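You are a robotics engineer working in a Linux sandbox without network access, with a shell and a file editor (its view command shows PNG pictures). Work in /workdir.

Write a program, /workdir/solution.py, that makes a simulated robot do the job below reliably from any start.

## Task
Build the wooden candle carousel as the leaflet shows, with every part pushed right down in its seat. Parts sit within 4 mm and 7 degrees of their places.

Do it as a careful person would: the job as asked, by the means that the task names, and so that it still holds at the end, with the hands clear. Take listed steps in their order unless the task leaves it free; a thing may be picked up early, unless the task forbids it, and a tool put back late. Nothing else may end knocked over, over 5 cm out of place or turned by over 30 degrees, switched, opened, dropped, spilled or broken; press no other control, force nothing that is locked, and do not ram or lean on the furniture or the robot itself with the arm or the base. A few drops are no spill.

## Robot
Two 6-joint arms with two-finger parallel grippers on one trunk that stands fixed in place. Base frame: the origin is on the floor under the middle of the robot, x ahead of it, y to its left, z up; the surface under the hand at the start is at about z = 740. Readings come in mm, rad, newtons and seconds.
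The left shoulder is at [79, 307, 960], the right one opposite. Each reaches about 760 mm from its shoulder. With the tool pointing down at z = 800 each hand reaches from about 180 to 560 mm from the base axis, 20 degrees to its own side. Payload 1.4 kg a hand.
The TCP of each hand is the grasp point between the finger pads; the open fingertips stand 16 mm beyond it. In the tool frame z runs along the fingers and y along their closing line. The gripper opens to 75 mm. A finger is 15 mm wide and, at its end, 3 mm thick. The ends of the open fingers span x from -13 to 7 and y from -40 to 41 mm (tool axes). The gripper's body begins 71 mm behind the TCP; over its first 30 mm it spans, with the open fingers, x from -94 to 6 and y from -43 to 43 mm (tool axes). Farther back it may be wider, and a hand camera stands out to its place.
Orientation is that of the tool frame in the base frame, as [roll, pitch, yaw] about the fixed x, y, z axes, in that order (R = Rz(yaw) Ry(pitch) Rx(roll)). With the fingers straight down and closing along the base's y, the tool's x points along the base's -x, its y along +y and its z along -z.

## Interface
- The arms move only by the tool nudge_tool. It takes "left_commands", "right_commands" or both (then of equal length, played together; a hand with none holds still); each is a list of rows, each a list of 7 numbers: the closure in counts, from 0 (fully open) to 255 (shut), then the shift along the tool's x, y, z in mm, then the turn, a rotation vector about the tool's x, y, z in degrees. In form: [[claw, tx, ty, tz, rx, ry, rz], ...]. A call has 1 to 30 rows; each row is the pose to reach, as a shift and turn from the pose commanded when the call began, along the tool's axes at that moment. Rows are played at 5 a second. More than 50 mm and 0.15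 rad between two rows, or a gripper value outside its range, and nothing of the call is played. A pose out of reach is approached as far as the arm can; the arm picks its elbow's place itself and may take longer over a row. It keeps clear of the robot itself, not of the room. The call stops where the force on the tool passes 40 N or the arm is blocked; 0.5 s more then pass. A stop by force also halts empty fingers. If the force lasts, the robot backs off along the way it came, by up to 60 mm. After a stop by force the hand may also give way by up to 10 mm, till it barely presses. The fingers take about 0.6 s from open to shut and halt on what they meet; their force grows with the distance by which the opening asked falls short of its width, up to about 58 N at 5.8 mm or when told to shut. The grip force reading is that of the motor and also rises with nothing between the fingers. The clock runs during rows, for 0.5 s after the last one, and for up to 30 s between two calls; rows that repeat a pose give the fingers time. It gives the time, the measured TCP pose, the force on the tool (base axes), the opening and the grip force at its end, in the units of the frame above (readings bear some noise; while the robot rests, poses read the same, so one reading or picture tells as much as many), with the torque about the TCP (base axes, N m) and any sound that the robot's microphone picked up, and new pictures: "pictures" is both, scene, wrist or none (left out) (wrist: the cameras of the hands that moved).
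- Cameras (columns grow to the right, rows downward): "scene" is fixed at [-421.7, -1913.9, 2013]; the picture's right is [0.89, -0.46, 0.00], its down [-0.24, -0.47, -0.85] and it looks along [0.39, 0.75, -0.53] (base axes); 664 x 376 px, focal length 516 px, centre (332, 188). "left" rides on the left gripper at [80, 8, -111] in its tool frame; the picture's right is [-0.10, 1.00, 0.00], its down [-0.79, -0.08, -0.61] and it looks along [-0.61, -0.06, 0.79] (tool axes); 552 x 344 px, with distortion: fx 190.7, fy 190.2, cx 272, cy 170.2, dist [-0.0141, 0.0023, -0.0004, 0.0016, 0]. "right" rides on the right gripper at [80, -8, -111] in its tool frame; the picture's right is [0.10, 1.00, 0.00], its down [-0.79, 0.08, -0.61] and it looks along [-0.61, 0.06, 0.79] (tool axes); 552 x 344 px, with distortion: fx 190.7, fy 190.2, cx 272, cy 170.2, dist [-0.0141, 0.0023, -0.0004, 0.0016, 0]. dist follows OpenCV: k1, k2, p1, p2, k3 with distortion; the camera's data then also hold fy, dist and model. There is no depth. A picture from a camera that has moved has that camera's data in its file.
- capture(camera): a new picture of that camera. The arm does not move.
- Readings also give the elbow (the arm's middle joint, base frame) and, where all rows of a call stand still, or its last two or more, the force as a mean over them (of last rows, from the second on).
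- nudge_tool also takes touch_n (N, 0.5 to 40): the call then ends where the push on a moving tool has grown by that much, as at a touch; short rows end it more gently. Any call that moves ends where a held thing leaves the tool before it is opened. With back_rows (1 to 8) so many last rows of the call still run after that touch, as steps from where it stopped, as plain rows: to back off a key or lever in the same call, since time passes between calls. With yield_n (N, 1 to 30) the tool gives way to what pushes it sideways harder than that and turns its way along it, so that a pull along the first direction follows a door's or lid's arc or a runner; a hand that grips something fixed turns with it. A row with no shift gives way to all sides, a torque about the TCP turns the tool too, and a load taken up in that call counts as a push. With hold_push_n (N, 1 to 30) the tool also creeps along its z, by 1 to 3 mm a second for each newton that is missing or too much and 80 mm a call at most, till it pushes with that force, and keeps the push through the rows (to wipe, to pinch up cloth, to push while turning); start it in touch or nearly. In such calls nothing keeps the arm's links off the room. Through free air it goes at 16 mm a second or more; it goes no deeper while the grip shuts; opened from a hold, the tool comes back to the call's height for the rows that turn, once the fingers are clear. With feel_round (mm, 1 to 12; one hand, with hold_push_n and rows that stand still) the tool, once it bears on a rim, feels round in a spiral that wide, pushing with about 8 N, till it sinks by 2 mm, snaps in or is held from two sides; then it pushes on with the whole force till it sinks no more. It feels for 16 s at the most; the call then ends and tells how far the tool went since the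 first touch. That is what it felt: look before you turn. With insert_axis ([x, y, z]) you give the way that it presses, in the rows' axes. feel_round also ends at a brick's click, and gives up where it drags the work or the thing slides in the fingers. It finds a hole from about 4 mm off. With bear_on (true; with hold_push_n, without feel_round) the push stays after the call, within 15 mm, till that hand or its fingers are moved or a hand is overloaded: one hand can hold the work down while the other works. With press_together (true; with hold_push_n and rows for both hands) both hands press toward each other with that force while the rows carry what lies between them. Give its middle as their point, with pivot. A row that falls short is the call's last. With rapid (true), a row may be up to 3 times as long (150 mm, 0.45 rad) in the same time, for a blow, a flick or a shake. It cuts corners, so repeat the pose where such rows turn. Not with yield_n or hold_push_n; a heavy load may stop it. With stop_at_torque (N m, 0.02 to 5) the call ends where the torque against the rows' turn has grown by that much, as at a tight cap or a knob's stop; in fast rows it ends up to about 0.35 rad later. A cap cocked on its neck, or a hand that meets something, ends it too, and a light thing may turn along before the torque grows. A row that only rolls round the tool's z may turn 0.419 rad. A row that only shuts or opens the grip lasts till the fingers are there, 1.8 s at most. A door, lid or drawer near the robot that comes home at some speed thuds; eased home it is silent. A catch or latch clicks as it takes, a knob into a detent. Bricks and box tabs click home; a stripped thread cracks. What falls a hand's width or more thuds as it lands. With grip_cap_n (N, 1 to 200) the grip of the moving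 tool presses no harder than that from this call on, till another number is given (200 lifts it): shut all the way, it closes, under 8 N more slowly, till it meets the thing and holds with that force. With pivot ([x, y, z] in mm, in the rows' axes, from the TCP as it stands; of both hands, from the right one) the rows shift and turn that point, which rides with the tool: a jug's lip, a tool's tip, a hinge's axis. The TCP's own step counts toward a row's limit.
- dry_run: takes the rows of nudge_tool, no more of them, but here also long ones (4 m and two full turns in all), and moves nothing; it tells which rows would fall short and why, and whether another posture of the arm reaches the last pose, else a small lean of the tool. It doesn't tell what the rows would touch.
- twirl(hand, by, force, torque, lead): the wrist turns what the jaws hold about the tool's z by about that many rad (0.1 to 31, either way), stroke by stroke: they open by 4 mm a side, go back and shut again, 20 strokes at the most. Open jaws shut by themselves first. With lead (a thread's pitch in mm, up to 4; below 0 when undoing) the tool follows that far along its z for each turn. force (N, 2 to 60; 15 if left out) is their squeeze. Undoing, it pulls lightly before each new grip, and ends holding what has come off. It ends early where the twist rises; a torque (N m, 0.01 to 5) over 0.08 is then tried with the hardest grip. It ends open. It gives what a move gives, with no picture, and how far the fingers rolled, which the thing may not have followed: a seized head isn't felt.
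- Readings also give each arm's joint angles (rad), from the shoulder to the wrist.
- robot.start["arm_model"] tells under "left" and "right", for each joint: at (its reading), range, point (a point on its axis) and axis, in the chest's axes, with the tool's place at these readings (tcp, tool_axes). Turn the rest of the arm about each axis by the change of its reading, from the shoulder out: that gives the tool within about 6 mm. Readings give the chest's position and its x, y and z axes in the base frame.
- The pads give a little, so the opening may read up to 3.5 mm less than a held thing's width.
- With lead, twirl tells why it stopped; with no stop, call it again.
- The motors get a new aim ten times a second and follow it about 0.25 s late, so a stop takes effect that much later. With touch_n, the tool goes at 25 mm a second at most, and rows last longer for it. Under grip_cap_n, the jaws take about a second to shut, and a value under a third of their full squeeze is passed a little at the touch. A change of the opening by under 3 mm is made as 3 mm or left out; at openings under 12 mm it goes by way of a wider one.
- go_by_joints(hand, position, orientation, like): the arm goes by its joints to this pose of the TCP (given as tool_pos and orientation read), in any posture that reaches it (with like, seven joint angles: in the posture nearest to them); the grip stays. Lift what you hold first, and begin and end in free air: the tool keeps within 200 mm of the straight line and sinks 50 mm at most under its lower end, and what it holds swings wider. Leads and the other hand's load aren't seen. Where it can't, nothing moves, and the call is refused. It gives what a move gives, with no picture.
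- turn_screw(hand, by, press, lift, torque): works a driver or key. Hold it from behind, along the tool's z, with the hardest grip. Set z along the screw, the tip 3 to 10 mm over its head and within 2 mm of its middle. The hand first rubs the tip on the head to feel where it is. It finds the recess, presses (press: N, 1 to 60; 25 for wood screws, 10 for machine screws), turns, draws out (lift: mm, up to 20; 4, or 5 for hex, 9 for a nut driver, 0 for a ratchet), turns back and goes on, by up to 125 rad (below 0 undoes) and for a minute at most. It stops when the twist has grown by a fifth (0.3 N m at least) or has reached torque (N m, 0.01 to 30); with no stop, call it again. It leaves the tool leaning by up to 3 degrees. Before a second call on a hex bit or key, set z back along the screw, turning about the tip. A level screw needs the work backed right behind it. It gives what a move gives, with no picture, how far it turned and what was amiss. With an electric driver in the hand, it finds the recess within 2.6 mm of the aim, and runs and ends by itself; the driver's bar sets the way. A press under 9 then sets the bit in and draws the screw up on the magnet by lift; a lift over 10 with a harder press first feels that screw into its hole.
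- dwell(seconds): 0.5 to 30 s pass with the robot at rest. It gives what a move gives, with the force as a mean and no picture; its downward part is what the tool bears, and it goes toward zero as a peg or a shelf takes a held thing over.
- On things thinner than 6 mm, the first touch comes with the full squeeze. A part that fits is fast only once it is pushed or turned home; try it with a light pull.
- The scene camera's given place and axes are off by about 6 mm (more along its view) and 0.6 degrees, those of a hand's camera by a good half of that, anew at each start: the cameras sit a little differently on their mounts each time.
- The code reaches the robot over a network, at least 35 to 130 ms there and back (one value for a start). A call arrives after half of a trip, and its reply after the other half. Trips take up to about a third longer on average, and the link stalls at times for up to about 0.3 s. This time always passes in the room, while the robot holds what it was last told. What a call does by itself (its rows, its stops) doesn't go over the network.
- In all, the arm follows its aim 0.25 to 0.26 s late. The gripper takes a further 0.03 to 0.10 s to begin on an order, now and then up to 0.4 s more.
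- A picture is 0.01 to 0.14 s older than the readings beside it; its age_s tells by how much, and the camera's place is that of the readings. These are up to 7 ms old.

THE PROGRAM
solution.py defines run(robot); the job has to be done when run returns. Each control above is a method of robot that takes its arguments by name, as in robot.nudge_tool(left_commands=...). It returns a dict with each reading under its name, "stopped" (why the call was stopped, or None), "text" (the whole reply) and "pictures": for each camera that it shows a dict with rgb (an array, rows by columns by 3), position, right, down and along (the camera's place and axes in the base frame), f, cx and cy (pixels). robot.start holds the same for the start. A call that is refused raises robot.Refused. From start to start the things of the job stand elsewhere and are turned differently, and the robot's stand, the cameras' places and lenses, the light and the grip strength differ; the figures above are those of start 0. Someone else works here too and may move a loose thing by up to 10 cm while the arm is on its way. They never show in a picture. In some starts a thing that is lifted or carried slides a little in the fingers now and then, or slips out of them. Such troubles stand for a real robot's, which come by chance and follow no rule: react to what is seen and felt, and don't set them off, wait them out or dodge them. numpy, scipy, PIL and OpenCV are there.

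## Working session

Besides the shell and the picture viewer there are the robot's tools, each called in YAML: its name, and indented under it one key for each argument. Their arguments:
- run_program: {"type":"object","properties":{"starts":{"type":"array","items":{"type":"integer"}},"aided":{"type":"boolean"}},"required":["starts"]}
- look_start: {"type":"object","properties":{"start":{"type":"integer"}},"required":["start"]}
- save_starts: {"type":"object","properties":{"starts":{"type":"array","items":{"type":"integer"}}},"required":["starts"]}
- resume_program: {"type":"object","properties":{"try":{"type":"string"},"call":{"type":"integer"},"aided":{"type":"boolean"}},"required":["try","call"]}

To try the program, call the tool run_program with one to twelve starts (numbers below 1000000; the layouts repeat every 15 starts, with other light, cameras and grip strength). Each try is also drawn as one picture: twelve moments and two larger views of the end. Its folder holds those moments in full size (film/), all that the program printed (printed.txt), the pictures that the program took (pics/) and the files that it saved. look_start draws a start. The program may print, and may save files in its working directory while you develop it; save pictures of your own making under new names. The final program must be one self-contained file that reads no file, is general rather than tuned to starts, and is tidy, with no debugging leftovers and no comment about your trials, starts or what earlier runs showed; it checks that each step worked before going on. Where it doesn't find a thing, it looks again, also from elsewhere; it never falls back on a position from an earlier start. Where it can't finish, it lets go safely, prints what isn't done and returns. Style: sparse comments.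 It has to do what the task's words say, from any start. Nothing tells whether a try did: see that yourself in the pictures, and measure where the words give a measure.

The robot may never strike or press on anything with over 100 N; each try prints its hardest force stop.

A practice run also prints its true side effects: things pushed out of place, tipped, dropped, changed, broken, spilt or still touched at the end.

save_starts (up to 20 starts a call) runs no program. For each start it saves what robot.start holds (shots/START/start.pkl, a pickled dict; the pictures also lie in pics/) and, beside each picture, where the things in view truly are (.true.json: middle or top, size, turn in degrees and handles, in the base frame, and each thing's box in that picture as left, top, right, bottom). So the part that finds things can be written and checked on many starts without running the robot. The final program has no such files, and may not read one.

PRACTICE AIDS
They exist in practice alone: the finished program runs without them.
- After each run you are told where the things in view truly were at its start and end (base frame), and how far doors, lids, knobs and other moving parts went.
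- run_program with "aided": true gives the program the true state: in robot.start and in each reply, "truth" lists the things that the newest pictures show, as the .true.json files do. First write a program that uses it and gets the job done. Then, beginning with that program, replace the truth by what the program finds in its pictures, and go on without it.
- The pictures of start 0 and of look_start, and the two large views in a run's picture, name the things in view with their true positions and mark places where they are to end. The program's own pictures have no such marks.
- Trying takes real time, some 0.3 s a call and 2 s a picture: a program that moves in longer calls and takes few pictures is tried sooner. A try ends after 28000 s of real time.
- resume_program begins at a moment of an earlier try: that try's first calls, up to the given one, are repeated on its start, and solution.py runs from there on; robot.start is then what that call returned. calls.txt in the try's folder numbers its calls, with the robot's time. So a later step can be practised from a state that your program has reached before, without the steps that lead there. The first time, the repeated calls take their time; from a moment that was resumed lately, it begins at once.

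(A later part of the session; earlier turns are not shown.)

```bash
cd /workdir && cat src/62*.py src/64*.py
```

```text
# ---------------------------------------------------------------- finding things

CELL = 2.0
LEVELS = np.array([1, 7, 13, 19, 25, 31, 38, 46, 56])
WORKPLACE = (180, -860), (860, 860)
SEATED = np.array([1.2, 1.2, 0.8, 0.015, 0.015, 0.03])
EASE = {TREE: 1.3}  # dark on dark shows fewer edges


def stances(part, usual):
    """How a part may lie: as it usually does, or as it may after a fall."""
    if part is VANE and usual:
        ways = (ON_BLADE, 0), (ON_BLADE, 8), (ON_SIDE, 0), (ON_SIDE, 10), (UP, 0), (UP, 10), (ON_BLADE * [0, 1, 1], 0)
        return [resting(part, up, above) for up, above in ways]
    if part is VANE:
        ups = [(0.15, 0.99, 0), (0, 0.72, -0.69), (0, 0.27, -0.96), (0.2, -0.3, 0.9), (-0.1, -0.85, 0.5), ON_BLADE, ON_SIDE]
        return [resting(part, up, above) for up in ups for above in (4, 20)]
    lying = [LYING[part]] if part in LYING else []
    if usual:
        return [resting(part, up) for up in [UP] * (part is not SPINDLE) + lying]
    others = {CROSSBAR: [UP, EY], HUB: [UP, (1, 0, -1.6)], TURNTABLE: [UP, (1, 0, -2)]}.get(part, lying)
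    return [resting(part, up, above) for up in others for above in (0, 20)]


@functools.cache
def leeway(part):
    return np.array([4, 4, 4, 0.22, 0.13, 0.07] if part is VANE else [3.5, 3.5, 0.5, 0.004, 0.004, 3.5 / part.radius])


def warps(view, low, size, levels):
    """For each level, the pixels that show the cells of a map, and how well."""
    axes = [a + (4 * np.arange(n // 4) + 1.5) * CELL for a, n in zip(low, size)]
    for level in levels:
        P = np.stack(np.meshgrid(*axes, TABLE + level, indexing="ij"), -1)[:, :, 0]
        yield (cv2.resize(a.astype(np.float32), size[::-1]) for a in (view.project(P), view.sight(P)))


class Relief:
    """The views laid over each other as seen from above, level by level: their colours and edges."""

    def __init__(self, views, low, high):
        self.views, self.low = views, np.array(low, float)
        self.size = tuple(int(n) * 4 for n in np.ceil((high - self.low) / (4 * CELL)))
        self.maps = np.zeros((len(LEVELS), *self.size, 7), np.float16)
        for k, level in enumerate(LEVELS):
            total, weights = np.zeros((*self.size, 7), np.float32), np.full(self.size, 1e-4, np.float32)
            for view in views:
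                (uv, sight), = warps(view, self.low, self.size, [level])
                x, y, w, h = cv2.boundingRect((sight > 0.15).astype(np.uint8))
                if w and h:
                    part = np.s_[y:y + h, x:x + w]
                    weight = cv2.erode(sight[part], np.ones((7, 7))) ** 3
                    rgb, colours = (cv2.remap(image, uv[part], None, cv2.INTER_LINEAR) for image in (view.rgb, view.colours))
                    total[part] += np.dstack([colours / np.float32(255), edges(rgb, 0.06)]) * weight[..., None]
                    weights[part] += weight
            total /= weights[..., None]
            self.maps[k] = np.dstack([cv2.GaussianBlur(total[..., :5], (0, 0), 0.7), cv2.GaussianBlur(total[..., 5:], (0, 0), 0.9)])

    def cells(self, P):
        return np.round((P[..., :2] - self.low) / CELL).astype(int)

    def erase(self, part, T):
        """Takes a known thing out of the maps."""
        for corners in part.hulls:
            P = apply(T, corners)
            rim, inner = cv2.convexHull(self.cells(P)[:, ::-1].astype(np.int32)), np.zeros(self.size, np.uint8)
            cv2.fillConvexPoly(inner, rim, 1)
            edge = cv2.polylines(inner * 0, [rim], True, 1, 3) > 0
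            for level, maps in zip(TABLE + LEVELS, self.maps):
                if level < P[:, 2].max() + 10:
                    maps[edge, 5:] *= 0.25
                if level < P[:, 2].max() - 2 + 12 * (part is VANE):
                    maps[inner > 0] = 0

    def candidates(self, part, rest, centre, reach):
        """The best yaw and score of each likely place of a part that rests like this."""
        eye = apply(inv(rest), UP * 1e4)
        rows = part.outline(eye)
        rows = rows[~part.hides(eye, rows[:, :3]) & (rows[:, 10] < 2) & (apply(rest, rows[:, :3])[:, 2] < TABLE + 66)]
        if not len(rows):
            return np.zeros((0, 4, 4)), np.zeros(0)
        rows = rows[RANDOM.permutation(len(rows))[:96]]
        P, along, out = apply(rest, rows[:, :3]), rows[:, 3:6] @ rest[:3, :3].T, rows[:, 6:9] @ rest[:3, :3].T
        normal = unit(np.cross(along, UP))
        normal *= np.sign((normal * out).sum(1))[:, None]
        level, colour = abs(P[:, 2:] - TABLE - LEVELS).argmin(1), rows[:, 9].astype(int)
        own = self.maps[int(np.median(level)), :, :, np.bincount(colour).argmax()] > 0.35
        spots = np.argwhere(cv2.dilate(own.astype(np.uint8), np.ones((9, 9)))[::2, ::2]) * 2
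        spots = spots[norm(spots * CELL + self.low - centre[:2]) < reach]
        upright = abs(rest[2, 2]) > 0.99
        turns = 1 if not upright else part.turns or 1e3
        yaws = np.linspace(0, 2 * np.pi / turns, int(2 * np.pi / turns * norm(P[:, :2]).max() / 4.5) + 1, endpoint=False)
        flat, strides = self.maps.ravel(), np.array([self.size[1], 1]) * 7
        first, scores = (spots @ strides).astype(np.int32)[:, None], np.zeros((len(yaws), len(spots)))
        for score, R in zip(scores, rotation(np.outer(yaws, UP))):
            n = normal @ R.T
            terms = [(0, 5, n[:, 1] ** 2 - n[:, 0] ** 2), (0, 6, 2 * n[:, 0] * n[:, 1]), (-3, colour, 0.35 + 0 * level),
                     (4, colour, -0.12 + 0 * level)]
            where = np.stack([np.round((P @ R.T + n * d)[:, :2] / CELL).astype(int) @ strides + level * self.maps[0].size + channel
                              for d, channel, _ in terms], 1).astype(np.int32)
            weight = np.stack([w for *_, w in terms], 1).astype(np.float32)
            k = np.arange(len(spots))
            for count in (16, len(P)):
                found = flat.take(first[k] + where[:count].ravel(), mode="clip") @ weight[:count].ravel() / min(count, len(P))
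                score[k], k = found * (count == len(P)), k[np.argsort(-found)[:len(k) // 12 + 60]]
        order = np.argsort(-scores, axis=None)[:1200]
        yaw, spot = np.unravel_index(order, scores.shape)
        return pose(np.c_[spots[spot] * CELL + self.low, 0 * spot]) @ turn(UP, yaws[yaw]) @ rest, scores.ravel()[order]

    def guesses(self, part, rests, centre, reach, count):
        places, scores = (np.concatenate(c) for c in zip(*(self.candidates(part, rest, centre, reach) for rest in rests)))
        axis = places[:, :3, 0] if part.turns else places[:, :3, 2]
        middles, chosen = apply(places, part.middle), []
        for k in np.argsort(-scores):
            if len(chosen) < count and not any(norm(middles[k] - middles[j]) < 5 + part.radius / 6 and axis[k] @ axis[j] > 0.96
                                               and places[k, :3, 2] @ places[j, :3, 2] > 0.9 for j in chosen):
                chosen.append(k)
        return places[chosen]


def best_views(views, part, T, count):
    sight = np.array([view.sight(apply(T, part.corners[::len(part.corners) // 12 + 1])).mean() for view in views])
    return [views[k] for k in np.argsort(-sight)[:count] if sight[k] > 0.25 * sight.max()]


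def twist_spread(part, T, sizes):
    """The covariance of the twist of a part that may shift and turn so much about its middle, along its level axes."""
    axes = turn(UP, np.arctan2(T[1, 0], T[0, 0]))[:3, :3]
    A = carried(-T[:3, :3] @ part.middle) @ np.kron(np.eye(2), axes) * sizes
    return A @ A.T


def examine(part, T, views, others, sizes, wide=True):
    """The place near T that suits the views best, and how well it does."""
    views, spread = best_views(views, part, T, 5), twist_spread(part, T, sizes)
    if not views:
        return T, 0.0
    others = [(shape, at) for shape, at in others if norm(at[:3, 3] - T[:3, 3]) < shape.radius + 200]
    guess = search([(part, T)], views[:4], others, spread, (2.5, 1.5, 1.5, 0.8, 0.8), others) if wide else T
    cameras = np.diag(np.tile(np.r_[[0.3] * 3, [1.2e-3] * 3, 1e-3, 0.1, 0.1] ** 2, len(views)))
    (place,), _, _, seen = align([part], [T], [guess], views, others, block_diag(spread, cameras))
    return place, agreement(seen)[0] * EASE.get(part, 1)


def overlap(a, A, b, B):
    """The share of one part's surface that lies inside the other."""
    if norm(apply(A, a.middle) - apply(B, b.middle)) > a.radius + b.radius:
        return 0.0
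    if STORED.get(a, [None])[0] is b and A[2, 2] > 0.99:
        return 0.0
    return (b.gap(apply(inv(B) @ A, coarse(a, 4))) < (3 if a is b else -1.5)).mean()


def is_supported(part, T, others):
    P = apply(T, coarse(part, 2.5))
    low = P[:, 2].min() - TABLE
    return -3 < low and (low < 3 or any(shape.gap(apply(inv(at), P)).min() < 3 for shape, at in others))


def find(relief, part, count, known, centre, reach):
    """Up to so many parts that aren't yet known: their places, and how well they suit the pictures."""
    found, tried = [], []
    store, seats = STORED.get(part, (None, ()))
    for stage, least in (("stored", 0.5 if part is VANE else 0.38), ("usual", 0.52), ("usual", 0.47), ("fallen", 0.47),
                         ("wider", 0.36)):
        if len(found) == count:
            break
        others = known + [(part, T) for T, _ in found]
        if stage == "stored":
            tried += [examine(part, at @ seat, relief.views, others, SEATED, False) for shape, at in known if shape is store
                      for seat in seats if norm(apply(at @ seat, part.middle)[:2] - centre[:2]) < reach]
        elif stage == "wider":
            likely = [T for T, _ in sorted(tried, key=lambda t: -t[1]) if all(overlap(part, T, *body) < 0.3 for body in others)]
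            tried += [examine(part, T, relief.views, others, leeway(part) * [4, 1.5, 1, 1, 1, 1.5]) for T in likely[:4] * 2]
        elif stances(part, stage == "usual"):
            wanted = (count - len(found) + 2) * (5 if part is VANE else 2)
            guesses = relief.guesses(part, stances(part, stage == "usual"), centre, reach, wanted)
            tried += [examine(part, T, relief.views, others, leeway(part)) for T in guesses]
        rated = [(T, score - 0.12 * ramp(norm((T[:3, 3] - centre)[:2]), 300, 500)) for T, score in tried]
        for T, score in sorted(rated, key=lambda t: -t[1]):
            if (len(found) < count and score > least and all(overlap(part, T, *body) < 0.12 for body in others)
                    and is_supported(part, T, others)):
                found.append((T, score))
                others.append((part, T))
                relief.erase(part, T)
    return found


def find_kit(views, known, wanted):
    """Looks all over the table for the parts that are wanted besides the known ones."""
    relief, found = Relief(views, *WORKPLACE), []
    for body in known:
        relief.erase(*body)
    for part, count in wanted.items():
        bodies = known + [(p, T) for p, T, _ in found]
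        beside = BASE if part in (RACK, BOARD) else BOARD if part in (VANE, CROSSBAR) else RACK
        centre = next((T[:3, 3] for p, T in bodies if p is beside), np.array([480, 0, TABLE]))
        for reach in (460, 2000):
            more = find(relief, part, count, bodies, centre, reach) if count else []
            found += [(part, T, score) for T, score in more]
            bodies, count = bodies + [(part, T) for T, _ in more], count - len(more)
    return found


def find_clutter(views, known):
    """Points on all else that stands on the table. The wider a thing, the taller it is taken to be."""
    low, size = np.array([200.0, -900.0]), (360, 900)
    total = np.full((*size, 3), [0, 0.01, 0.01], np.float32)
    for view in views:
        (uv, sight), = warps(view, low, size, [4])
        open_to_view = cv2.erode(view.clear_of_hand * (1 - view.covered(known)), np.ones((5, 5)))
        seen = cv2.remap(np.dstack([view.colours[..., WHITE:], 255 * open_to_view]), uv, None, cv2.INTER_LINEAR) / 255
        total += seen * (seen[..., 2] * cv2.erode(sight, np.ones((7, 7))))[..., None]
    white, bare = np.moveaxis(total[..., :2] / total[..., 2:], -1, 0)
    taken = (bare < 0.3).astype(np.uint8)
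    for part, T in known:
        for corners in part.hulls:
            rim = cv2.convexHull(((apply(T, corners)[:, :2] - low) / CELL)[:, ::-1].round().astype(np.int32))
            cv2.polylines(cv2.fillConvexPoly(taken, rim, 0), [rim], True, 0, 8)
    taken = cv2.morphologyEx(cv2.morphologyEx(taken, cv2.MORPH_OPEN, np.ones((2, 2))), cv2.MORPH_CLOSE, np.ones((5, 5)))
    patches, count = ndimage.label(taken)
    sheets = np.zeros(size, np.uint8)
    for k in np.nonzero(ndimage.sum_labels(white, patches, np.arange(count) + 1) * CELL ** 2 > 8000)[0]:
        cv2.fillConvexPoly(sheets, cv2.convexHull(np.argwhere(patches == k + 1)[:, ::-1].astype(np.int32)), 1)
    height = np.maximum(np.minimum(2.5 * ndimage.distance_transform_edt(taken, CELL) + 12 * taken, 150),
                        np.minimum(3.2 * ndimage.distance_transform_edt(sheets, (CELL, 4 * CELL)), 270))
    points = []
    for z in range(6, 270, 8):
        shell = (height > z) & (cv2.erode(height, np.ones((3, 3))) <= z + 8)
        points.append(thinned(table_of(np.argwhere(shell) * CELL + low, TABLE + z), 7 + z / 14))
    return np.concatenate(points)


# ---------------------------------------------------------------- moving about

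VANTAGES = (55, 45), (20, 65), (80, 15), (0, 45), (45, 0), (15, 15), (0, 0)


class Trouble(Exception):
    """Something isn't as planned, and the step has to be planned anew."""


class Mover:
    """Moves one arm at a time between the things."""

    def __init__(self, arms, world):
        self.arms, self.world = arms, world

    def held(self, arm):
        return next((t for t in self.world.things if t.holder is arm), None)

    def has_lost(self, arm):
        thing = self.held(arm)
        return thing is not None and arm.opening < max(0.5 * thing.width - 1, 1)

    def rooms(self, but=()):
        return [Room(self.world, arm, but) for arm in self.arms]

    def room(self, arm):
        return Room(self.world, arm, spacing=5, postures=[arm.other.q])

    def go(self, arm, q):
        room, held = self.room(arm), self.held(arm)
        if room.gaps(q[None], arm.opening, held)[0] < -2:
            raise Trouble("something is in the way")
        way = room.way(arm.q, q, arm.opening, held, 24) or room.way(arm.q, q, arm.opening, held, 10)
        if way is None:
            raise Trouble("no free way")
        arm.move(arm.path(way, 32))

    def park(self, arm):
        if not is_parked(arm):
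            self.go(arm, parked(arm))

    def travel(self, arm, T):
        q, slack = arm.solve(T, 2)
        if slack < 0.01:
            raise Trouble("out of reach")
        try:
            self.park(arm.other)
        except Trouble:
            self.park(arm)
            self.park(arm.other)
        self.go(arm, q)

    def vantage(self, arm, T, opening):
        """A free pose behind and above T."""
        poses = np.array([[shifted(T @ pose([0, 0, -back * t]), UP * up * t) for t in (1, 0.6, 0.3)] for back, up in VANTAGES])
        Q, slack = arm.solve(poses)
        room, held = Room(self.world, arm, spacing=5), self.held(arm)
        gaps = np.minimum(room.gaps(Q[:, 0], arm.opening, held), 8 + room.gaps(Q.reshape(-1, 6), opening, held).reshape(-1, 3).min(1))
        return poses[np.argmax(np.minimum(gaps, 15) - 99 * (slack[:, 0] < 0.05)), 0]

    def viewpoint(self, arm, point, bearing, floor):
        """A free pose, no lower than floor, from which the hand's camera sees the point past the fingers."""
        n = 8000
        heading = np.arctan2(*(point - arm.points[0])[1::-1]) + bearing + RANDOM.normal(0, 0.3, n)
        slope, distance = RANDOM.uniform(0.5, 1.4, n), RANDOM.uniform(170, 480, n)
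        T = (aimed(heading + RANDOM.normal(0, 0.35, n), RANDOM.uniform(-0.4, 1.1, n))
             @ turn(EX, RANDOM.normal(0, 0.3, n)) @ turn(UP, RANDOM.normal(0, 0.4, n)))
        ray = np.c_[np.cos(heading) * np.cos(slope), np.sin(heading) * np.cos(slope), -np.sin(slope)]
        T[:, :3, 3] = point - ray * distance[:, None] - T[:, :3, :3] @ arm.mount()[:3, 3]
        x, y, z = apply(inv(T @ arm.mount()), point).T
        Q, slack = arm.solve(T)
        good = (abs(x) < 0.7 * z) & (abs(y + 0.38 * z) < 0.14 * z) & (slack > 0.12) & (T[:, 2, 3] > floor) & (T[:, 2, 3] < 1150)
        k = cheapest(np.where(good, distance / 100 + 2 * abs(slope - 1), np.inf), 40, 0.1)
        k = k[Room(self.world, arm, spacing=5).gaps(Q[k], arm.opening, self.held(arm)) > 20] if len(k) else k
        return T[k[0]] if len(k) else None

    def post_lookout(self, worker, poses, sights, screens):
        """Brings the other hand's camera to where it sees these points from the side, while the worker is in these poses."""
        arm, point, n = worker.other, sights.mean(0), 12000
        heading = np.arctan2(*(point - arm.points[0])[1::-1]) + RANDOM.uniform(-1.3, 1.3, n)
        slope, distance = RANDOM.uniform(0.2, 1, n), RANDOM.uniform(170, 480, n)
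        rays = aimed(heading, np.pi / 2 - slope)
        in_picture = turn(EY, RANDOM.normal(0, 0.3, n)) @ turn(EX, RANDOM.uniform(-0.62, -0.2, n))
        T = pose(point - rays[:, :3, 2] * distance[:, None]) @ rays @ turn(UP, RANDOM.normal(np.pi / 2, 0.7, n)) @ in_picture
        x, y, z = np.moveaxis(apply(inv(T), sights), -1, 0)
        across = unit((point - (poses[0] @ worker.mount())[:3, 3]) * [1, 1, 0])
        cost = distance / 70 + 2 * abs(slope - 0.6) + 5 * (np.c_[np.cos(heading), np.sin(heading)] @ across[:2]) ** 2
        cost += 4 * ((abs(x) > 1.1 * z) | (y < -0.8 * z) | (y > -0.1 * z)).mean(1)
        eyes, T = T[:, :3, 3], T @ inv(arm.mount())
        k = np.nonzero((arm.ik(T)[1] > 0.1) & (T[:, 2, 3] < 1170))[0]
        k = k[cheapest(cost[k], 500, 0.6)]
        Q, slack = arm.solve(T[k])
        room = Room(self.world, arm, spacing=5, postures=[worker.q, *worker.solve(poses)[0]])
        cost = cost[k] + penalty(slack, 0.06, 0.2) + penalty(room.gaps(Q, arm.opening), 15, 28)
        screens = screens + hand_bodies(poses[0], worker.opening)
        some = cheapest(cost, 40, 0.2)
        cost = cost[some] + [8 * hides(screens, eye, sights, 2).mean() for eye in eyes[k[some]]]
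        #D note("  lookout", len(k), len(some), *[(round(cost[j], 1), np.round([distance[k[some[j]]], slope[k[some[j]]] / DEG, wrap(heading[k[some[j]]] - np.arctan2(*across[1::-1])) / DEG])) for j in np.argsort(cost)[:1]])
        for j in some[np.argsort(cost)[:4]]:
            with contextlib.suppress(Trouble):
                return self.go(arm, Q[j])

    def get_clear(self, arm):
        """Moves the hand a little, the way that leaves it most room."""
        room, held = self.room(arm), self.held(arm)
        if room.gaps(arm.q[None], arm.opening, held)[0] < 12:
            back = -arm.place[:3, 2]
            ways = [arm.solve(shifted(arm.place, np.outer([4, 10, 20, 35], d))) for d in (UP, unit(UP + back), back)]
            merit = [room.gaps(Q, arm.opening, held).clip(max=12).sum() - 99 * (slack.min() < 0.01) for Q, slack in ways]
            if max(merit) > -99:
                arm.move(list(ways[np.argmax(merit)][0]))
```

```bash
cd /workdir && cat src/66*.py src/70*.py
```

```text
# ---------------------------------------------------------------- keeping things in sight

IN_HAND = np.array([2.5, 0.5, 2.5, 0.05, 0.15, 0.05])
SWAY = {HUB: (3, 3, 1, 0.025, 0.025, 0.08), TURNTABLE: (0.8, 0.8, 0.7, 0.02, 0.02, 0.08), CROSSBAR: (3, 3, 0.5, 0.01, 0.01, 0.02),
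        SPINDLE: (0, 0, 0, 0.012, 0.012, 0), PILLAR: (0, 0, 0, 0.015, 0.015, 0), VANE: (0.5, 0.5, 0.5, 0.02, 0.02, 0.04)}
CLEARLY_SEEN = {VANE: 0.48, CROSSBAR: 0.48, HUB: 0.45}


def sway(thing):
    """How far a thing may shift and turn unnoticed in its holder, and about which of its points."""
    part = thing.part
    if isinstance(thing.holder, Arm):
        return IN_HAND, inv(thing.local)[:3, 3]
    if thing.holder is None:
        return (np.array([4, 4, 2.5, 0.15, 0.15, 0.07]) if part is VANE else leeway(part) * [1, 1, 1, 1, 1, part.turns or thing.lies]), part.middle
    return np.array(SWAY.get(part, (0.5, 0.5, 0.5, 0.02, 0.02, 0))), None


class Watcher(Mover):
    """Keeps the world in step with the pictures."""

    def rate(self, views, things):
        """The share of the things' edges that the views bear out, how many they show, and the fit."""
        _, seen, fit = self.world.fit(things, views)
        return agreement(seen.reshape(1, -1, 2))[0] * EASE.get(things[0].part, 1), seen[..., 0].sum(), fit

    def track(self, views, thing, spread, about, starts):
        """Searches about these places in its holder for one that suits the thing and its riders better."""
        world, arm = self.world, views[-1].chain
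        group = [thing] + [t for t in world.things if t.holder is thing and thing.part not in WHEELS][:6]
        best = self.rate(views, group)[0] + 0.03, thing.local, world.P.copy()
        world.loosen(thing, spread, about)
        for start in starts:
            thing.local = start
            J = np.kron(np.eye(2), arm.place[:3, :3]) @ world.relative(thing, arm)[1]
            doubt = J @ world.P @ J.T + np.diag(PICTURE_AGE[:6] ** 2)
            T = search([t.body for t in group], views, world.bodies(group), doubt)
            leap = offset(T, thing.place)
            thing.local = start @ inv(thing.place) @ T
            merit = self.rate(views, group)[0] - min(0.002 * leap @ np.linalg.solve(doubt, leap), 0.1)
            best = max(best, (merit, thing.local, world.P), key=lambda b: b[0])
        _, thing.local, world.P = best

    def follow_turn(self, views, wheel):
        """Finds how far the turntable or the hub has turned, by its holes and its riders. Tells whether it has."""
        group = [t for t in self.world.things if t.rides_on(wheel)]
        others, best = self.world.bodies(group), (0, 0)
        for middle in 0.26 * np.array([0, 1, -1, 2, -2, 3, -3, 4, -4]):
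            T, angles = wheel.place @ turn(UP, middle), middle + np.linspace(-0.12, 0.12, 13)
            placed = [(t.part, T @ inv(wheel.place) @ t.place) for t in group]
            outlines = [Outline(view, *body, others + placed[:k] + placed[k + 1:], 1.5 if group[k] is wheel else 4, group[k] is wheel)
                        for view in views for k, body in enumerate(placed)]
            count = sum(len(o.P) for o in outlines)
            merit = likeness([o for o in outlines if len(o.P)], T, wheel.place @ turn(UP, angles), 0.7) * count / (count + 10)
            merit -= 0.1 * abs(angles) + 0.06 * ramp(abs(angles), 0.02, 0.1)
            best = max(best, (merit.max() * (not middle or merit.max() > 0.3), angles[merit.argmax()]))
            if best[0] > 0.55:
                break
        #D if abs(best[1]) > 0.05: note("    turned", wheel.part.name, best[1] / DEG, best[0])
        if abs(best[1]) > 0.03:
            wheel.local = wheel.local @ turn(UP, best[1])
            self.world.loosen(wheel, [0.3, 0.3, 0.3, 0.005, 0.005, 0.05])
            return True

    def see(self, views, things):
        """Takes in the views. Gives, for each thing in sight, the share of its edges that they bear out."""
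        scores = {}
        for thing in sorted(things, key=lambda t: (len(t.holders), -t.part.radius)):
            spread, about = sway(thing)
            restless = thing.seat is not None and thing.part in (*WHEELS, SPINDLE, CROSSBAR, PILLAR)
            self.world.loosen(thing, spread * (0.3 if restless else 0.1), about)
            score, shown, fit = self.rate(views, [thing])
            if shown < 25 or any(scores.get(h, 1) < h.least for h in thing.holders):
                continue
            held = isinstance(thing.holder, Arm)
            for wider, limit in ((1, 1 if held else 0.5 + 0.15 * restless), (3, 0.4 * (held or restless) + 0.3 * (thing.holder is None))):
                if score < limit:
                    self.track(views, thing, spread * wider, about, [thing.local])
                    score, shown, fit = self.rate(views, [thing])
            if score > 0.25:
                self.world.update(*fit)
                if restless and thing.part in WHEELS and self.follow_turn(views, thing):
                    score, shown, fit = self.rate(views, [thing])
                    self.world.update(*fit)
            if score > 0.25 or shown > 40:
                scores[thing] = score
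        #D self.seen(views, scores)
        return scores

    def check(self, arm, point, focus=None):
        """Looks at all things about the point, and finds again what isn't there."""
        if self.has_lost(arm):
            raise Trouble("the thing has left the hand")
        things = [t for t in self.world.things if norm((t.middle - point)[:2]) < t.part.radius + 90 or t is focus or t.holder is arm]
        views, posture = [arm.view()], [a.q for a in self.arms]
        scores = self.see(views, things)
        strict = CLEARLY_SEEN.get(focus and focus.part, 0.3) * bool(focus and focus.holder is None) / 0.22
        lost = [t for t in scores if scores[t] < t.least * max(strict * (t is focus), 1)]
        gone = False
        for thing in lost:
            if not isinstance(thing.holder, Arm) and thing in self.world.things:
                gone |= self.look_for(thing, list(views), [t for t in lost if t.holder is None])
                thing.least *= 0.6
        if gone or any(norm(a.q - q) > 0.01 for a, q in zip(self.arms, posture)):
            raise Trouble("a thing had to be looked for")
        return scores

    def view_of(self, point, k, floor):
        """A picture of the point from one of several sides."""
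        arms = sorted(self.arms, key=lambda arm: norm(arm.points[0] - point))
        for arm in arms[::-1] if k % 3 == 0 else arms:
            T = self.viewpoint(arm, point, 0.6 * (-1) ** k, floor)
            if T is not None:
                with contextlib.suppress(Trouble):
                    self.travel(arm, T)
                    return arm.view()
        return self.arms[k % 2].view()

    def study(self, thing):
        """Looks at a loose thing from two sides."""
        thing.studied = True
        views = [self.view_of(thing.middle, k, TABLE + 110) for k in (1, 2)]
        self.track(views, thing, 1.5 * sway(thing)[0], sway(thing)[1], [thing.local] * 2)
        if self.see(views, [thing]).get(thing, 1) < 0.4:
            self.look_for(thing, views)

    def look_for(self, thing, views, unsure=(), reach=130, fallen=False):
        """Finds a thing that isn't where it was thought to be, or else forgets it. Tells whether it had moved."""
        world, part, centre = self.world, thing.part, thing.middle
        group = [t for t in world.things if t.rides_on(thing)]
        floor = max(apply(t.place, t.part.corners)[:, 2].max() for t in group) + 50
        shown = []
        #D note("look for", part.name, centre)
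        for k, enough in enumerate((0.58, 0.52, 0.45, 0.38)):
            if k:
                views.append(self.view_of(centre, k, max(floor, TABLE + 110)))
                scores = {} if fallen else self.see(views[-1:], thing.holders + [thing])
                for holder in thing.holders:
                    if scores.get(holder, 1) < holder.least:
                        return self.look_for(holder, views, unsure)
                shown += [scores[t] for t in scores if t is thing]
                if scores.get(thing, 0) > enough - 0.15 * bool(thing.holder):
                    return False
            if views and (thing.holder is None or k > 1):
                known = world.bodies(group + list(unsure))
                relief = Relief(views, centre[:2] - reach - part.radius, centre[:2] + reach + part.radius)
                for body in known:
                    relief.erase(*body)
                for T, score in find(relief, part, 1, known, centre, reach):
                    #D note("  found", k, round(score, 2), apply(T, part.middle))
                    if score > enough:
                        if len(group) > 1 and T[:3, 0] @ thing.place[:3, 0] < 0:
                            T = T @ turn(UP, np.pi)
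                        self.lay(thing, T)
                        self.see(views[-1:], group)
                        return True
        if thing.seat is not None and max(shown, default=1) > 0.17:
            return False
        #D note("  forgotten")
        world.things = [t for t in world.things if t not in group]
        return True

    def lay(self, thing, T):
        """Takes in that the thing lies loose here."""
        world, (store, seats) = self.world, STORED.get(thing.part, (None, ()))
        thing.seat = None
        world.put(thing, T, sway(Thing(thing.part, T, None, 0))[0] * [1, 1, 0.6, 0.5, 0.5, 1])
        for holder in world.all(store):
            if T[2, 2] > 0.99 and any(norm((holder.place @ seat - T)[:3, 3]) < 4 for seat in seats):
                world.put(thing, inv(holder.place) @ T, SEATED * [1, 1, 1, 1, 1, thing.part.turns], holder)
        if len(world.clutter):
            near = cKDTree(apply(T, coarse(thing.part, 4))[:, :2]).query(world.clutter[:, :2], distance_upper_bound=15)[0] < 15
            world.clutter = world.clutter[~near | (world.clutter[:, 2] > TABLE + 45)]

    def take_stock(self, views):
        """Adds the parts of the kit that aren't yet known, and all else on the table as clutter."""
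        world = self.world
        for part, T, _ in find_kit(views, world.bodies(), {p: count - len(world.all(p)) for p, count in KIT.items()}):
            self.lay(world.add(part, T), T)
        world.clutter = find_clutter(views, world.bodies())
        across = [t.middle[1] for t in world.things] + list(world.span)
        world.span = max(min(across), -620), min(max(across), 620)

    def search_table(self):
        """Looks over the whole table once more, from other places."""
        views = []
        for arm in self.arms:
            poses = moved(survey_poses(arm), RANDOM.normal(size=(len(SURVEY), 6)) * [20, 20, 5, 0.05, 0.05, 0.15])
            Q, slack = arm.solve(poses)
            for T in poses[(slack > 0.05) & (Room(self.world, arm, spacing=5).gaps(Q, arm.opening, self.held(arm)) > 15)]:
                with contextlib.suppress(Trouble):
                    self.travel(arm, T)
                    views.append(arm.view())
        for thing in self.world.things[::-1]:
            if thing.holder is None and examine(*thing.body, views, self.world.bodies([thing]), leeway(thing.part))[1] < 0.25:
                self.world.things = [t for t in self.world.things if not t.rides_on(thing)]
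        self.take_stock(views)


# ---------------------------------------------------------------- handling

GRIP = {TREE: 20, CANDLE: 25, VANE: 50}
SHUT_TIPS = np.array([(x, y, 16) for x in (-4, 5.5) for y in (-2, 2)])


def squared(thing, opening):
    """The thing's place in the hand once the pads have turned it to lie flat between them."""
    R, part, centre = thing.local[:3, :3], thing.part, inv(thing.local)[:3, 3]
    if part is VANE and centre[0] > 35 or part is HUB:
        return thing.local
    if part.turns in (1, 2) and part is not BASE:
        face = R[:, 2] if (10.4 < opening < 13.5 if part is VANE else opening < 18) else R[:, 1]
        before, after = face, EY * np.sign(face[1])
    else:
        before, after = R[:, 2], unit(R[:, 2] * [1, 0, 1])
    return turn(unit(np.cross(before, after)), np.arccos(np.clip(before @ after, -1, 1))) @ thing.local


class Handler(Watcher):
    """Takes things, sets them down and turns them."""

    def approach(self, arm, T, point, focus=None, opening=None):
        """Goes near T, and looks whether all is still as it was."""
        opening = arm.opening if opening is None else opening
        self.travel(arm, self.vantage(arm, T, opening))
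        if abs(opening - arm.opening) > 1:
            arm.grip(opening)
        self.check(arm, point, focus)

    def grasp(self, plan, thing, force, rise=0):
        """Closes the fingers on the thing."""
        arm, planned, opening = plan.arm, thing.place, opening_for(plan.width)
        #D note("grasp", thing.part.name, show(plan, thing))
        for near in (False, True):
            if near:
                self.travel(arm, thing.place @ plan.grasp @ BACK)
                self.check(arm, thing.middle, thing)
            else:
                self.approach(arm, planned @ plan.grasp @ BACK, thing.middle, thing, opening)
            T = thing.place @ plan.grasp
            if (norm(offset(thing.place, planned) * [1, 1, 1, 50, 50, 50]) > 15
                    or crowding(Room(self.world, arm, [thing]), T[None], np.array([opening - 1]), rise, 2)[0] == np.inf):
                raise Trouble("the grasp doesn't suit")
        for depth, step in ((-7, 12), (0, 3)):
            arm.move(arm.line(T @ pose([0, 0, depth]), step))
            arm.home_in(ORIGIN, apply(T, [0, 0, depth]), 0, 0.7)
        #D note("  at grasp", offset(inv(thing.place) @ arm.place, plan.grasp) * [1, 1, 1, 57, 57, 57])
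        arm.grip(0, force, 6)
        #D note("  width", arm.opening, "of", round(plan.width, 1))
        if arm.opening < 0.5 * plan.width - 1.5 or arm.opening > plan.width + 7:
            self.let_go(arm, opening)
            self.world.loosen(thing, *sway(thing))
            raise Trouble("the fingers missed")

    def let_go(self, arm, opening):
        arm.relax()
        arm.grip(opening, None, 2)
        arm.move(arm.line(arm.place @ BACK, 10))

    def take(self, plan, thing, rise=RISE):
        """Takes the thing, lifts it and sees how it lies in the hand."""
        arm, world = plan.arm, self.world
        self.grasp(plan, thing, GRIP.get(thing.part, 42), rise)
        world.hand_over(thing, arm)
        thing.seat, thing.width = None, arm.opening
        as_it_lay = shifted(thing.local, -EY * apply(thing.local, plan.grasp[:3, 3])[1])
        thing.local = as_it_lay
        thing.local = squared(thing, arm.opening)
        askew = norm(offset(thing.local, as_it_lay)[3:])
        world.loosen(thing, [1, 0.3, 1, 0.04, 0.04, 0.04] + askew * np.array([3, 0, 3, 0.1, 0.3, 0.1]), plan.grasp[:3, 3])
        if rise:
            arm.move(arm.line(shifted(arm.place, UP * rise), 10))
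        views = [arm.view()]
        if askew > 0.1:
            self.track(views, thing, *sway(thing), [thing.local, as_it_lay])
        score = self.see(views, [thing]).get(thing, 1)
        #D note("  in hand", offset(inv(thing.local), plan.grasp) * [1, 1, 1, 57, 57, 57], arm.opening)
        if score < 0.25 or arm.opening < thing.width - 5:
            raise Trouble("the thing isn't in the hand as it should be")

    def goal_costs(self, arm, thing, goals, step=None, least=0.035):
        """What it costs to bring the thing, as it lies in the hand, to each of the goals."""
        cost = stretch(arm, goals @ inv(thing.local), least)
        k = np.nonzero(np.isfinite(cost))[0]
        cost[k] += arrival(Room(self.world, arm), step, goals[k], inv(thing.local), np.full(len(k), thing.width), 3)
        return cost

    def set_down(self, arm, thing, wish=None):
        """Sets the thing on a free spot of the table, if it can on the one that the plan wishes."""
        let_go, lying, cost = free_spots(Room(self.world, arm), thing, 2500)
        cost += norm((let_go - (wish.goal if wish else thing.place))[:, :2, 3]) / 80
        if wish:
            let_go, lying, cost = np.r_[[wish.goal], let_go], np.r_[[wish.lying], lying], np.r_[-4, cost]
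        cost += self.goal_costs(arm, thing, let_go)
        if not np.isfinite(cost).any():
            raise Trouble("no place to set it down")
        let_go, lying = let_go[cost.argmin()], lying[cost.argmin()]
        #D note("set down", thing.part.name, let_go[:3, 3], round(cost.min(), 1))
        self.approach(arm, shifted(let_go, UP * 25) @ inv(thing.local), let_go[:3, 3])
        self.travel(arm, shifted(let_go, UP * 25) @ inv(thing.local))
        T = let_go @ inv(thing.local)
        T = shifted(T, UP * max(0, 1 - Room.fingertips(T[None], opening_for(thing.width))[0]))
        arm.move(arm.line(shifted(T, UP * 5), 8))
        arm.lower(ORIGIN, T[2, 3] - 0.5, 3)
        self.lay(thing, shifted(lying, (thing.place - let_go)[:3, 3] * [1, 1, 0]))
        self.let_go(arm, opening_for(thing.width))
        self.check(arm, thing.middle, thing)

    def spin(self, wheel, handle, angle):
        """Turns the turntable or the hub, by as much of the angle as one swing allows."""
        grasps, riders = Grasps(handle.part), [t for t in self.world.things if t.rides_on(wheel)]
        for swing in np.clip(angle, -1.3, 1.3) * np.array([1, 0.6, 0.3]):
            best, stages = Plan(), handle.place @ turn(UP, swing * np.array([0.33, 0.67, 1]))
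            for room, bare in zip(self.rooms([handle]), self.rooms([handle] + riders)):
                k, cost = grasps.at(room, handle.place, False, 0)
                cost += np.where((abs(grasps.poses[k, 2, 1]) < 0.01) & (grasps.width[k] < 20), 0, np.inf)
                cost += stretch(room.arm, stages[:, None] @ grasps.poses[k], 0.05).max(0)
                some = cheapest(cost, 100)
                k, cost = k[some], cost[some]
                cost += np.max([crowding(bare, T @ grasps.poses[k], opening_for(grasps.width[k]), 0) for T in stages], 0)
                if len(k) and cost.min() < best.cost:
                    best = Plan(room.arm, grasps, k[cost.argmin()], stages[-1], 0, cost.min())
            if best.arm:
                break
        else:
            raise Trouble("no way to turn it")
        arm, before = best.arm, wheel.local
        self.grasp(best, handle, 15)
        turns = turn(UP, np.linspace(0, swing, int(abs(swing) / 0.08) + 2)[1:])
        axis = pose(apply(handle.place, [0, 0, best.grasp[2, 3]]))
        arm.move(list(arm.solve(axis @ turns @ inv(axis) @ arm.place, 2)[0]))
        wheel.local = before @ turns[-1]
        self.let_go(arm, opening_for(best.width))
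        self.world.loosen(wheel, [0, 0, 0, 0, 0, 0.1])
        views = [arm.view()]
        self.track(views, wheel, *sway(wheel), before @ turn(UP, swing * np.array([1, 0.6, 1.4, 0.2])))
        self.see(views, [handle] + riders)
        #D note("  spun", round(swing / DEG), offset(wheel.local, before) * [1, 1, 1, 57, 57, 57])

    def strain(self, P):
        """How hard it is for each arm to work at these places."""
        return np.array([(np.maximum(norm(P[..., :2] - arm.points[0, :2]) - 430, 0) / 85) ** 2 for arm in self.arms])

    def draw_near(self, base):
        """Slides the bare base by its bearing to where both arms can work on it well."""
        rooms, start, n = self.rooms([base]), base.place[:3, 3], 4000
        ends = np.c_[RANDOM.uniform(325, 520, n), RANDOM.uniform(-250, 250, n), np.full(n, start[2])]
        bends = start + (ends - start) * RANDOM.uniform(0, 1, (n, 1)) + RANDOM.normal(0, 40, (n, 3)) * [1, 1, 0]
        tracks = np.concatenate([np.linspace(0 * ends + start, bends, 12), np.linspace(bends, ends, 12)])
        gaps = cKDTree(floor_plan(rooms[0])).query(tracks)[0] - BASE.radius
        cost = self.strain(ends).sum(0) + penalty(gaps[-1], 12, 50) + norm(np.diff(tracks, axis=0)).sum(0) / 300
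        cost += penalty(gaps.min(0) - min(gaps[0, 0], 12), -2, 0) + np.where(tracks[..., 0].min(0) < 300, np.inf, 0)
        k = cheapest(np.where(cost < self.strain(start).sum() - 0.3, cost, np.inf), 20, 0)
        plan = carry_plan(rooms, base, shifted(base.place, ends[k] - start), cost[k] * 3) if len(k) else Plan()
        #D note("base", show(plan, base), cost[k[:1]], self.strain(start))
        if not plan.arm:
            return
        arm, k = plan.arm, k[plan.index]
        self.grasp(plan, base, 45)
        self.world.hand_over(base, arm)
        base.width, grip = arm.opening, shifted(arm.place, -start)
        try:
            for corner in (start + UP * 8, bends[k] + UP * 8, ends[k] + UP * 8, ends[k]):
                arm.move(arm.line(shifted(grip, corner), 10))
        finally:
            self.lay(base, pose([*base.place[:2, 3], start[2]]) @ turn(UP, np.arctan2(*base.place[1::-1, 0])))
            self.let_go(arm, opening_for(plan.width))
        self.check(arm, base.middle, base)

    def drag_plan(self, thing):
        """The best way to draw a low thing to a handier place with a fingertip: cost, arm, tool pose, tip and shift."""
        part, place, n = thing.part, thing.place, 3000
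        P = apply(place, coarse(part, 2.5))
        gaps = part.distance(apply(inv(place), P[:, None] + [(3.5, 0, -1.2), (-3.5, 0, -1.2), (0, 3.5, -1.2), (0, -3.5, -1.2), (0, 0, 4)]))
        P = P[(gaps[:, :4].max(1) < 0) & (gaps[:, 4] > 3.3) & (P[:, 2] < TABLE + 22)]
        best = np.inf, None
        if not len(P):
            return best
        P, rooms = P[RANDOM.integers(len(P), size=n)], self.rooms([thing])
        shifts = turn(UP, np.sort(RANDOM.uniform(0, 2 * np.pi, n)))[:, :3, 0] * RANDOM.uniform(30, 140, (n, 1))
        gaps = np.array([least_gap(part, shifted(place, shifts * t), floor_plan(rooms[0])) for t in np.linspace(0, 1, 7)])
        hardship = [self.strain(thing.middle + shifts * t).min(0) + (FAR - gaps[-t]) / 10 for t in (0, 1)]
        cost = hardship[1] + abs(np.cross(P - thing.middle, unit(shifts))[:, 2]) / 15 + norm(shifts) / 100
        cost[(hardship[1] > hardship[0] - 0.5) | (gaps[1:].min(0) < np.minimum(gaps[0] - 1, 5))] = np.inf
        cost[(thing.middle + shifts)[:, 0] < 260] = np.inf
        for room, full in zip(rooms, self.rooms()):
            k = np.repeat(cheapest(cost, 300), 20)
            heading = np.arctan2(*(thing.middle - room.arm.points[0])[1::-1]) + RANDOM.normal(0, 0.4, len(k))
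            T = aimed(heading, RANDOM.uniform(0.2, 1.05, len(k))) @ turn(UP, RANDOM.uniform(-2, 2, len(k)))
            tips = SHUT_TIPS[(T[:, 2, :3] @ SHUT_TIPS.T).argmin(1)]
            T = shifted(T @ pose(-tips), P[k])
            total = cost[k] + stretch(room.arm, T, 0.08) + stretch(room.arm, shifted(T, shifts[k]), 0.08)
            some = cheapest(total, 300)
            k, T, tips, total, shut = k[some], T[some], tips[some], total[some], np.zeros(len(some))
            total += tightness(full, shifted(T, UP * 8), shut, 0)
            total += np.max([crowding(room, shifted(T, shifts[k] * t), shut, 25) for t in (0, 0.33, 0.67, 1)], 0)
            if len(k) and total.min() < best[0]:
                j = total.argmin()
                best = total[j], room.arm, T[j], tips[j], shifts[k[j]]
        return best

    def drag(self, thing, arm, T, tip, shift):
        planned, above = thing.place, pose(UP * 25)
        #D note("drag", thing.part.name, arm.side, thing.middle, shift, "tilt", np.arccos(-T[2, 2]) / DEG)
        self.approach(arm, above @ T, thing.middle, thing, 0)
        self.travel(arm, above @ T)
        self.check(arm, thing.middle, thing)
        if norm(thing.middle - apply(planned, thing.part.middle)) > 12:
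            raise Trouble("the thing has moved")
        T = shifted(T, apply(thing.place @ inv(planned) @ T, tip) - apply(T, tip))
        arm.move(arm.line(shifted(T, UP * 5), 8))
        arm.home_in(tip, apply(T, tip), 4, 0.8)
        poses = shifted(T, np.r_[[UP * 2, ORIGIN], np.linspace(ORIGIN, shift, int(norm(shift) / 8) + 2), [shift]])
        forces = [ORIGIN, ORIGIN, -4 * UP] + [1.6 * unit(shift) - 4 * UP] * (len(poses) - 3)
        arm.follow(arm.solve(poses, 2)[0], (apply(poses, tip), forces))
        self.lay(thing, shifted(thing.place, (apply(arm.place, tip) - apply(T, tip)) * [1, 1, 0]))
        arm.relax()
        arm.move(arm.line(above @ arm.place, 10))
        self.check(arm, thing.middle, thing)
```

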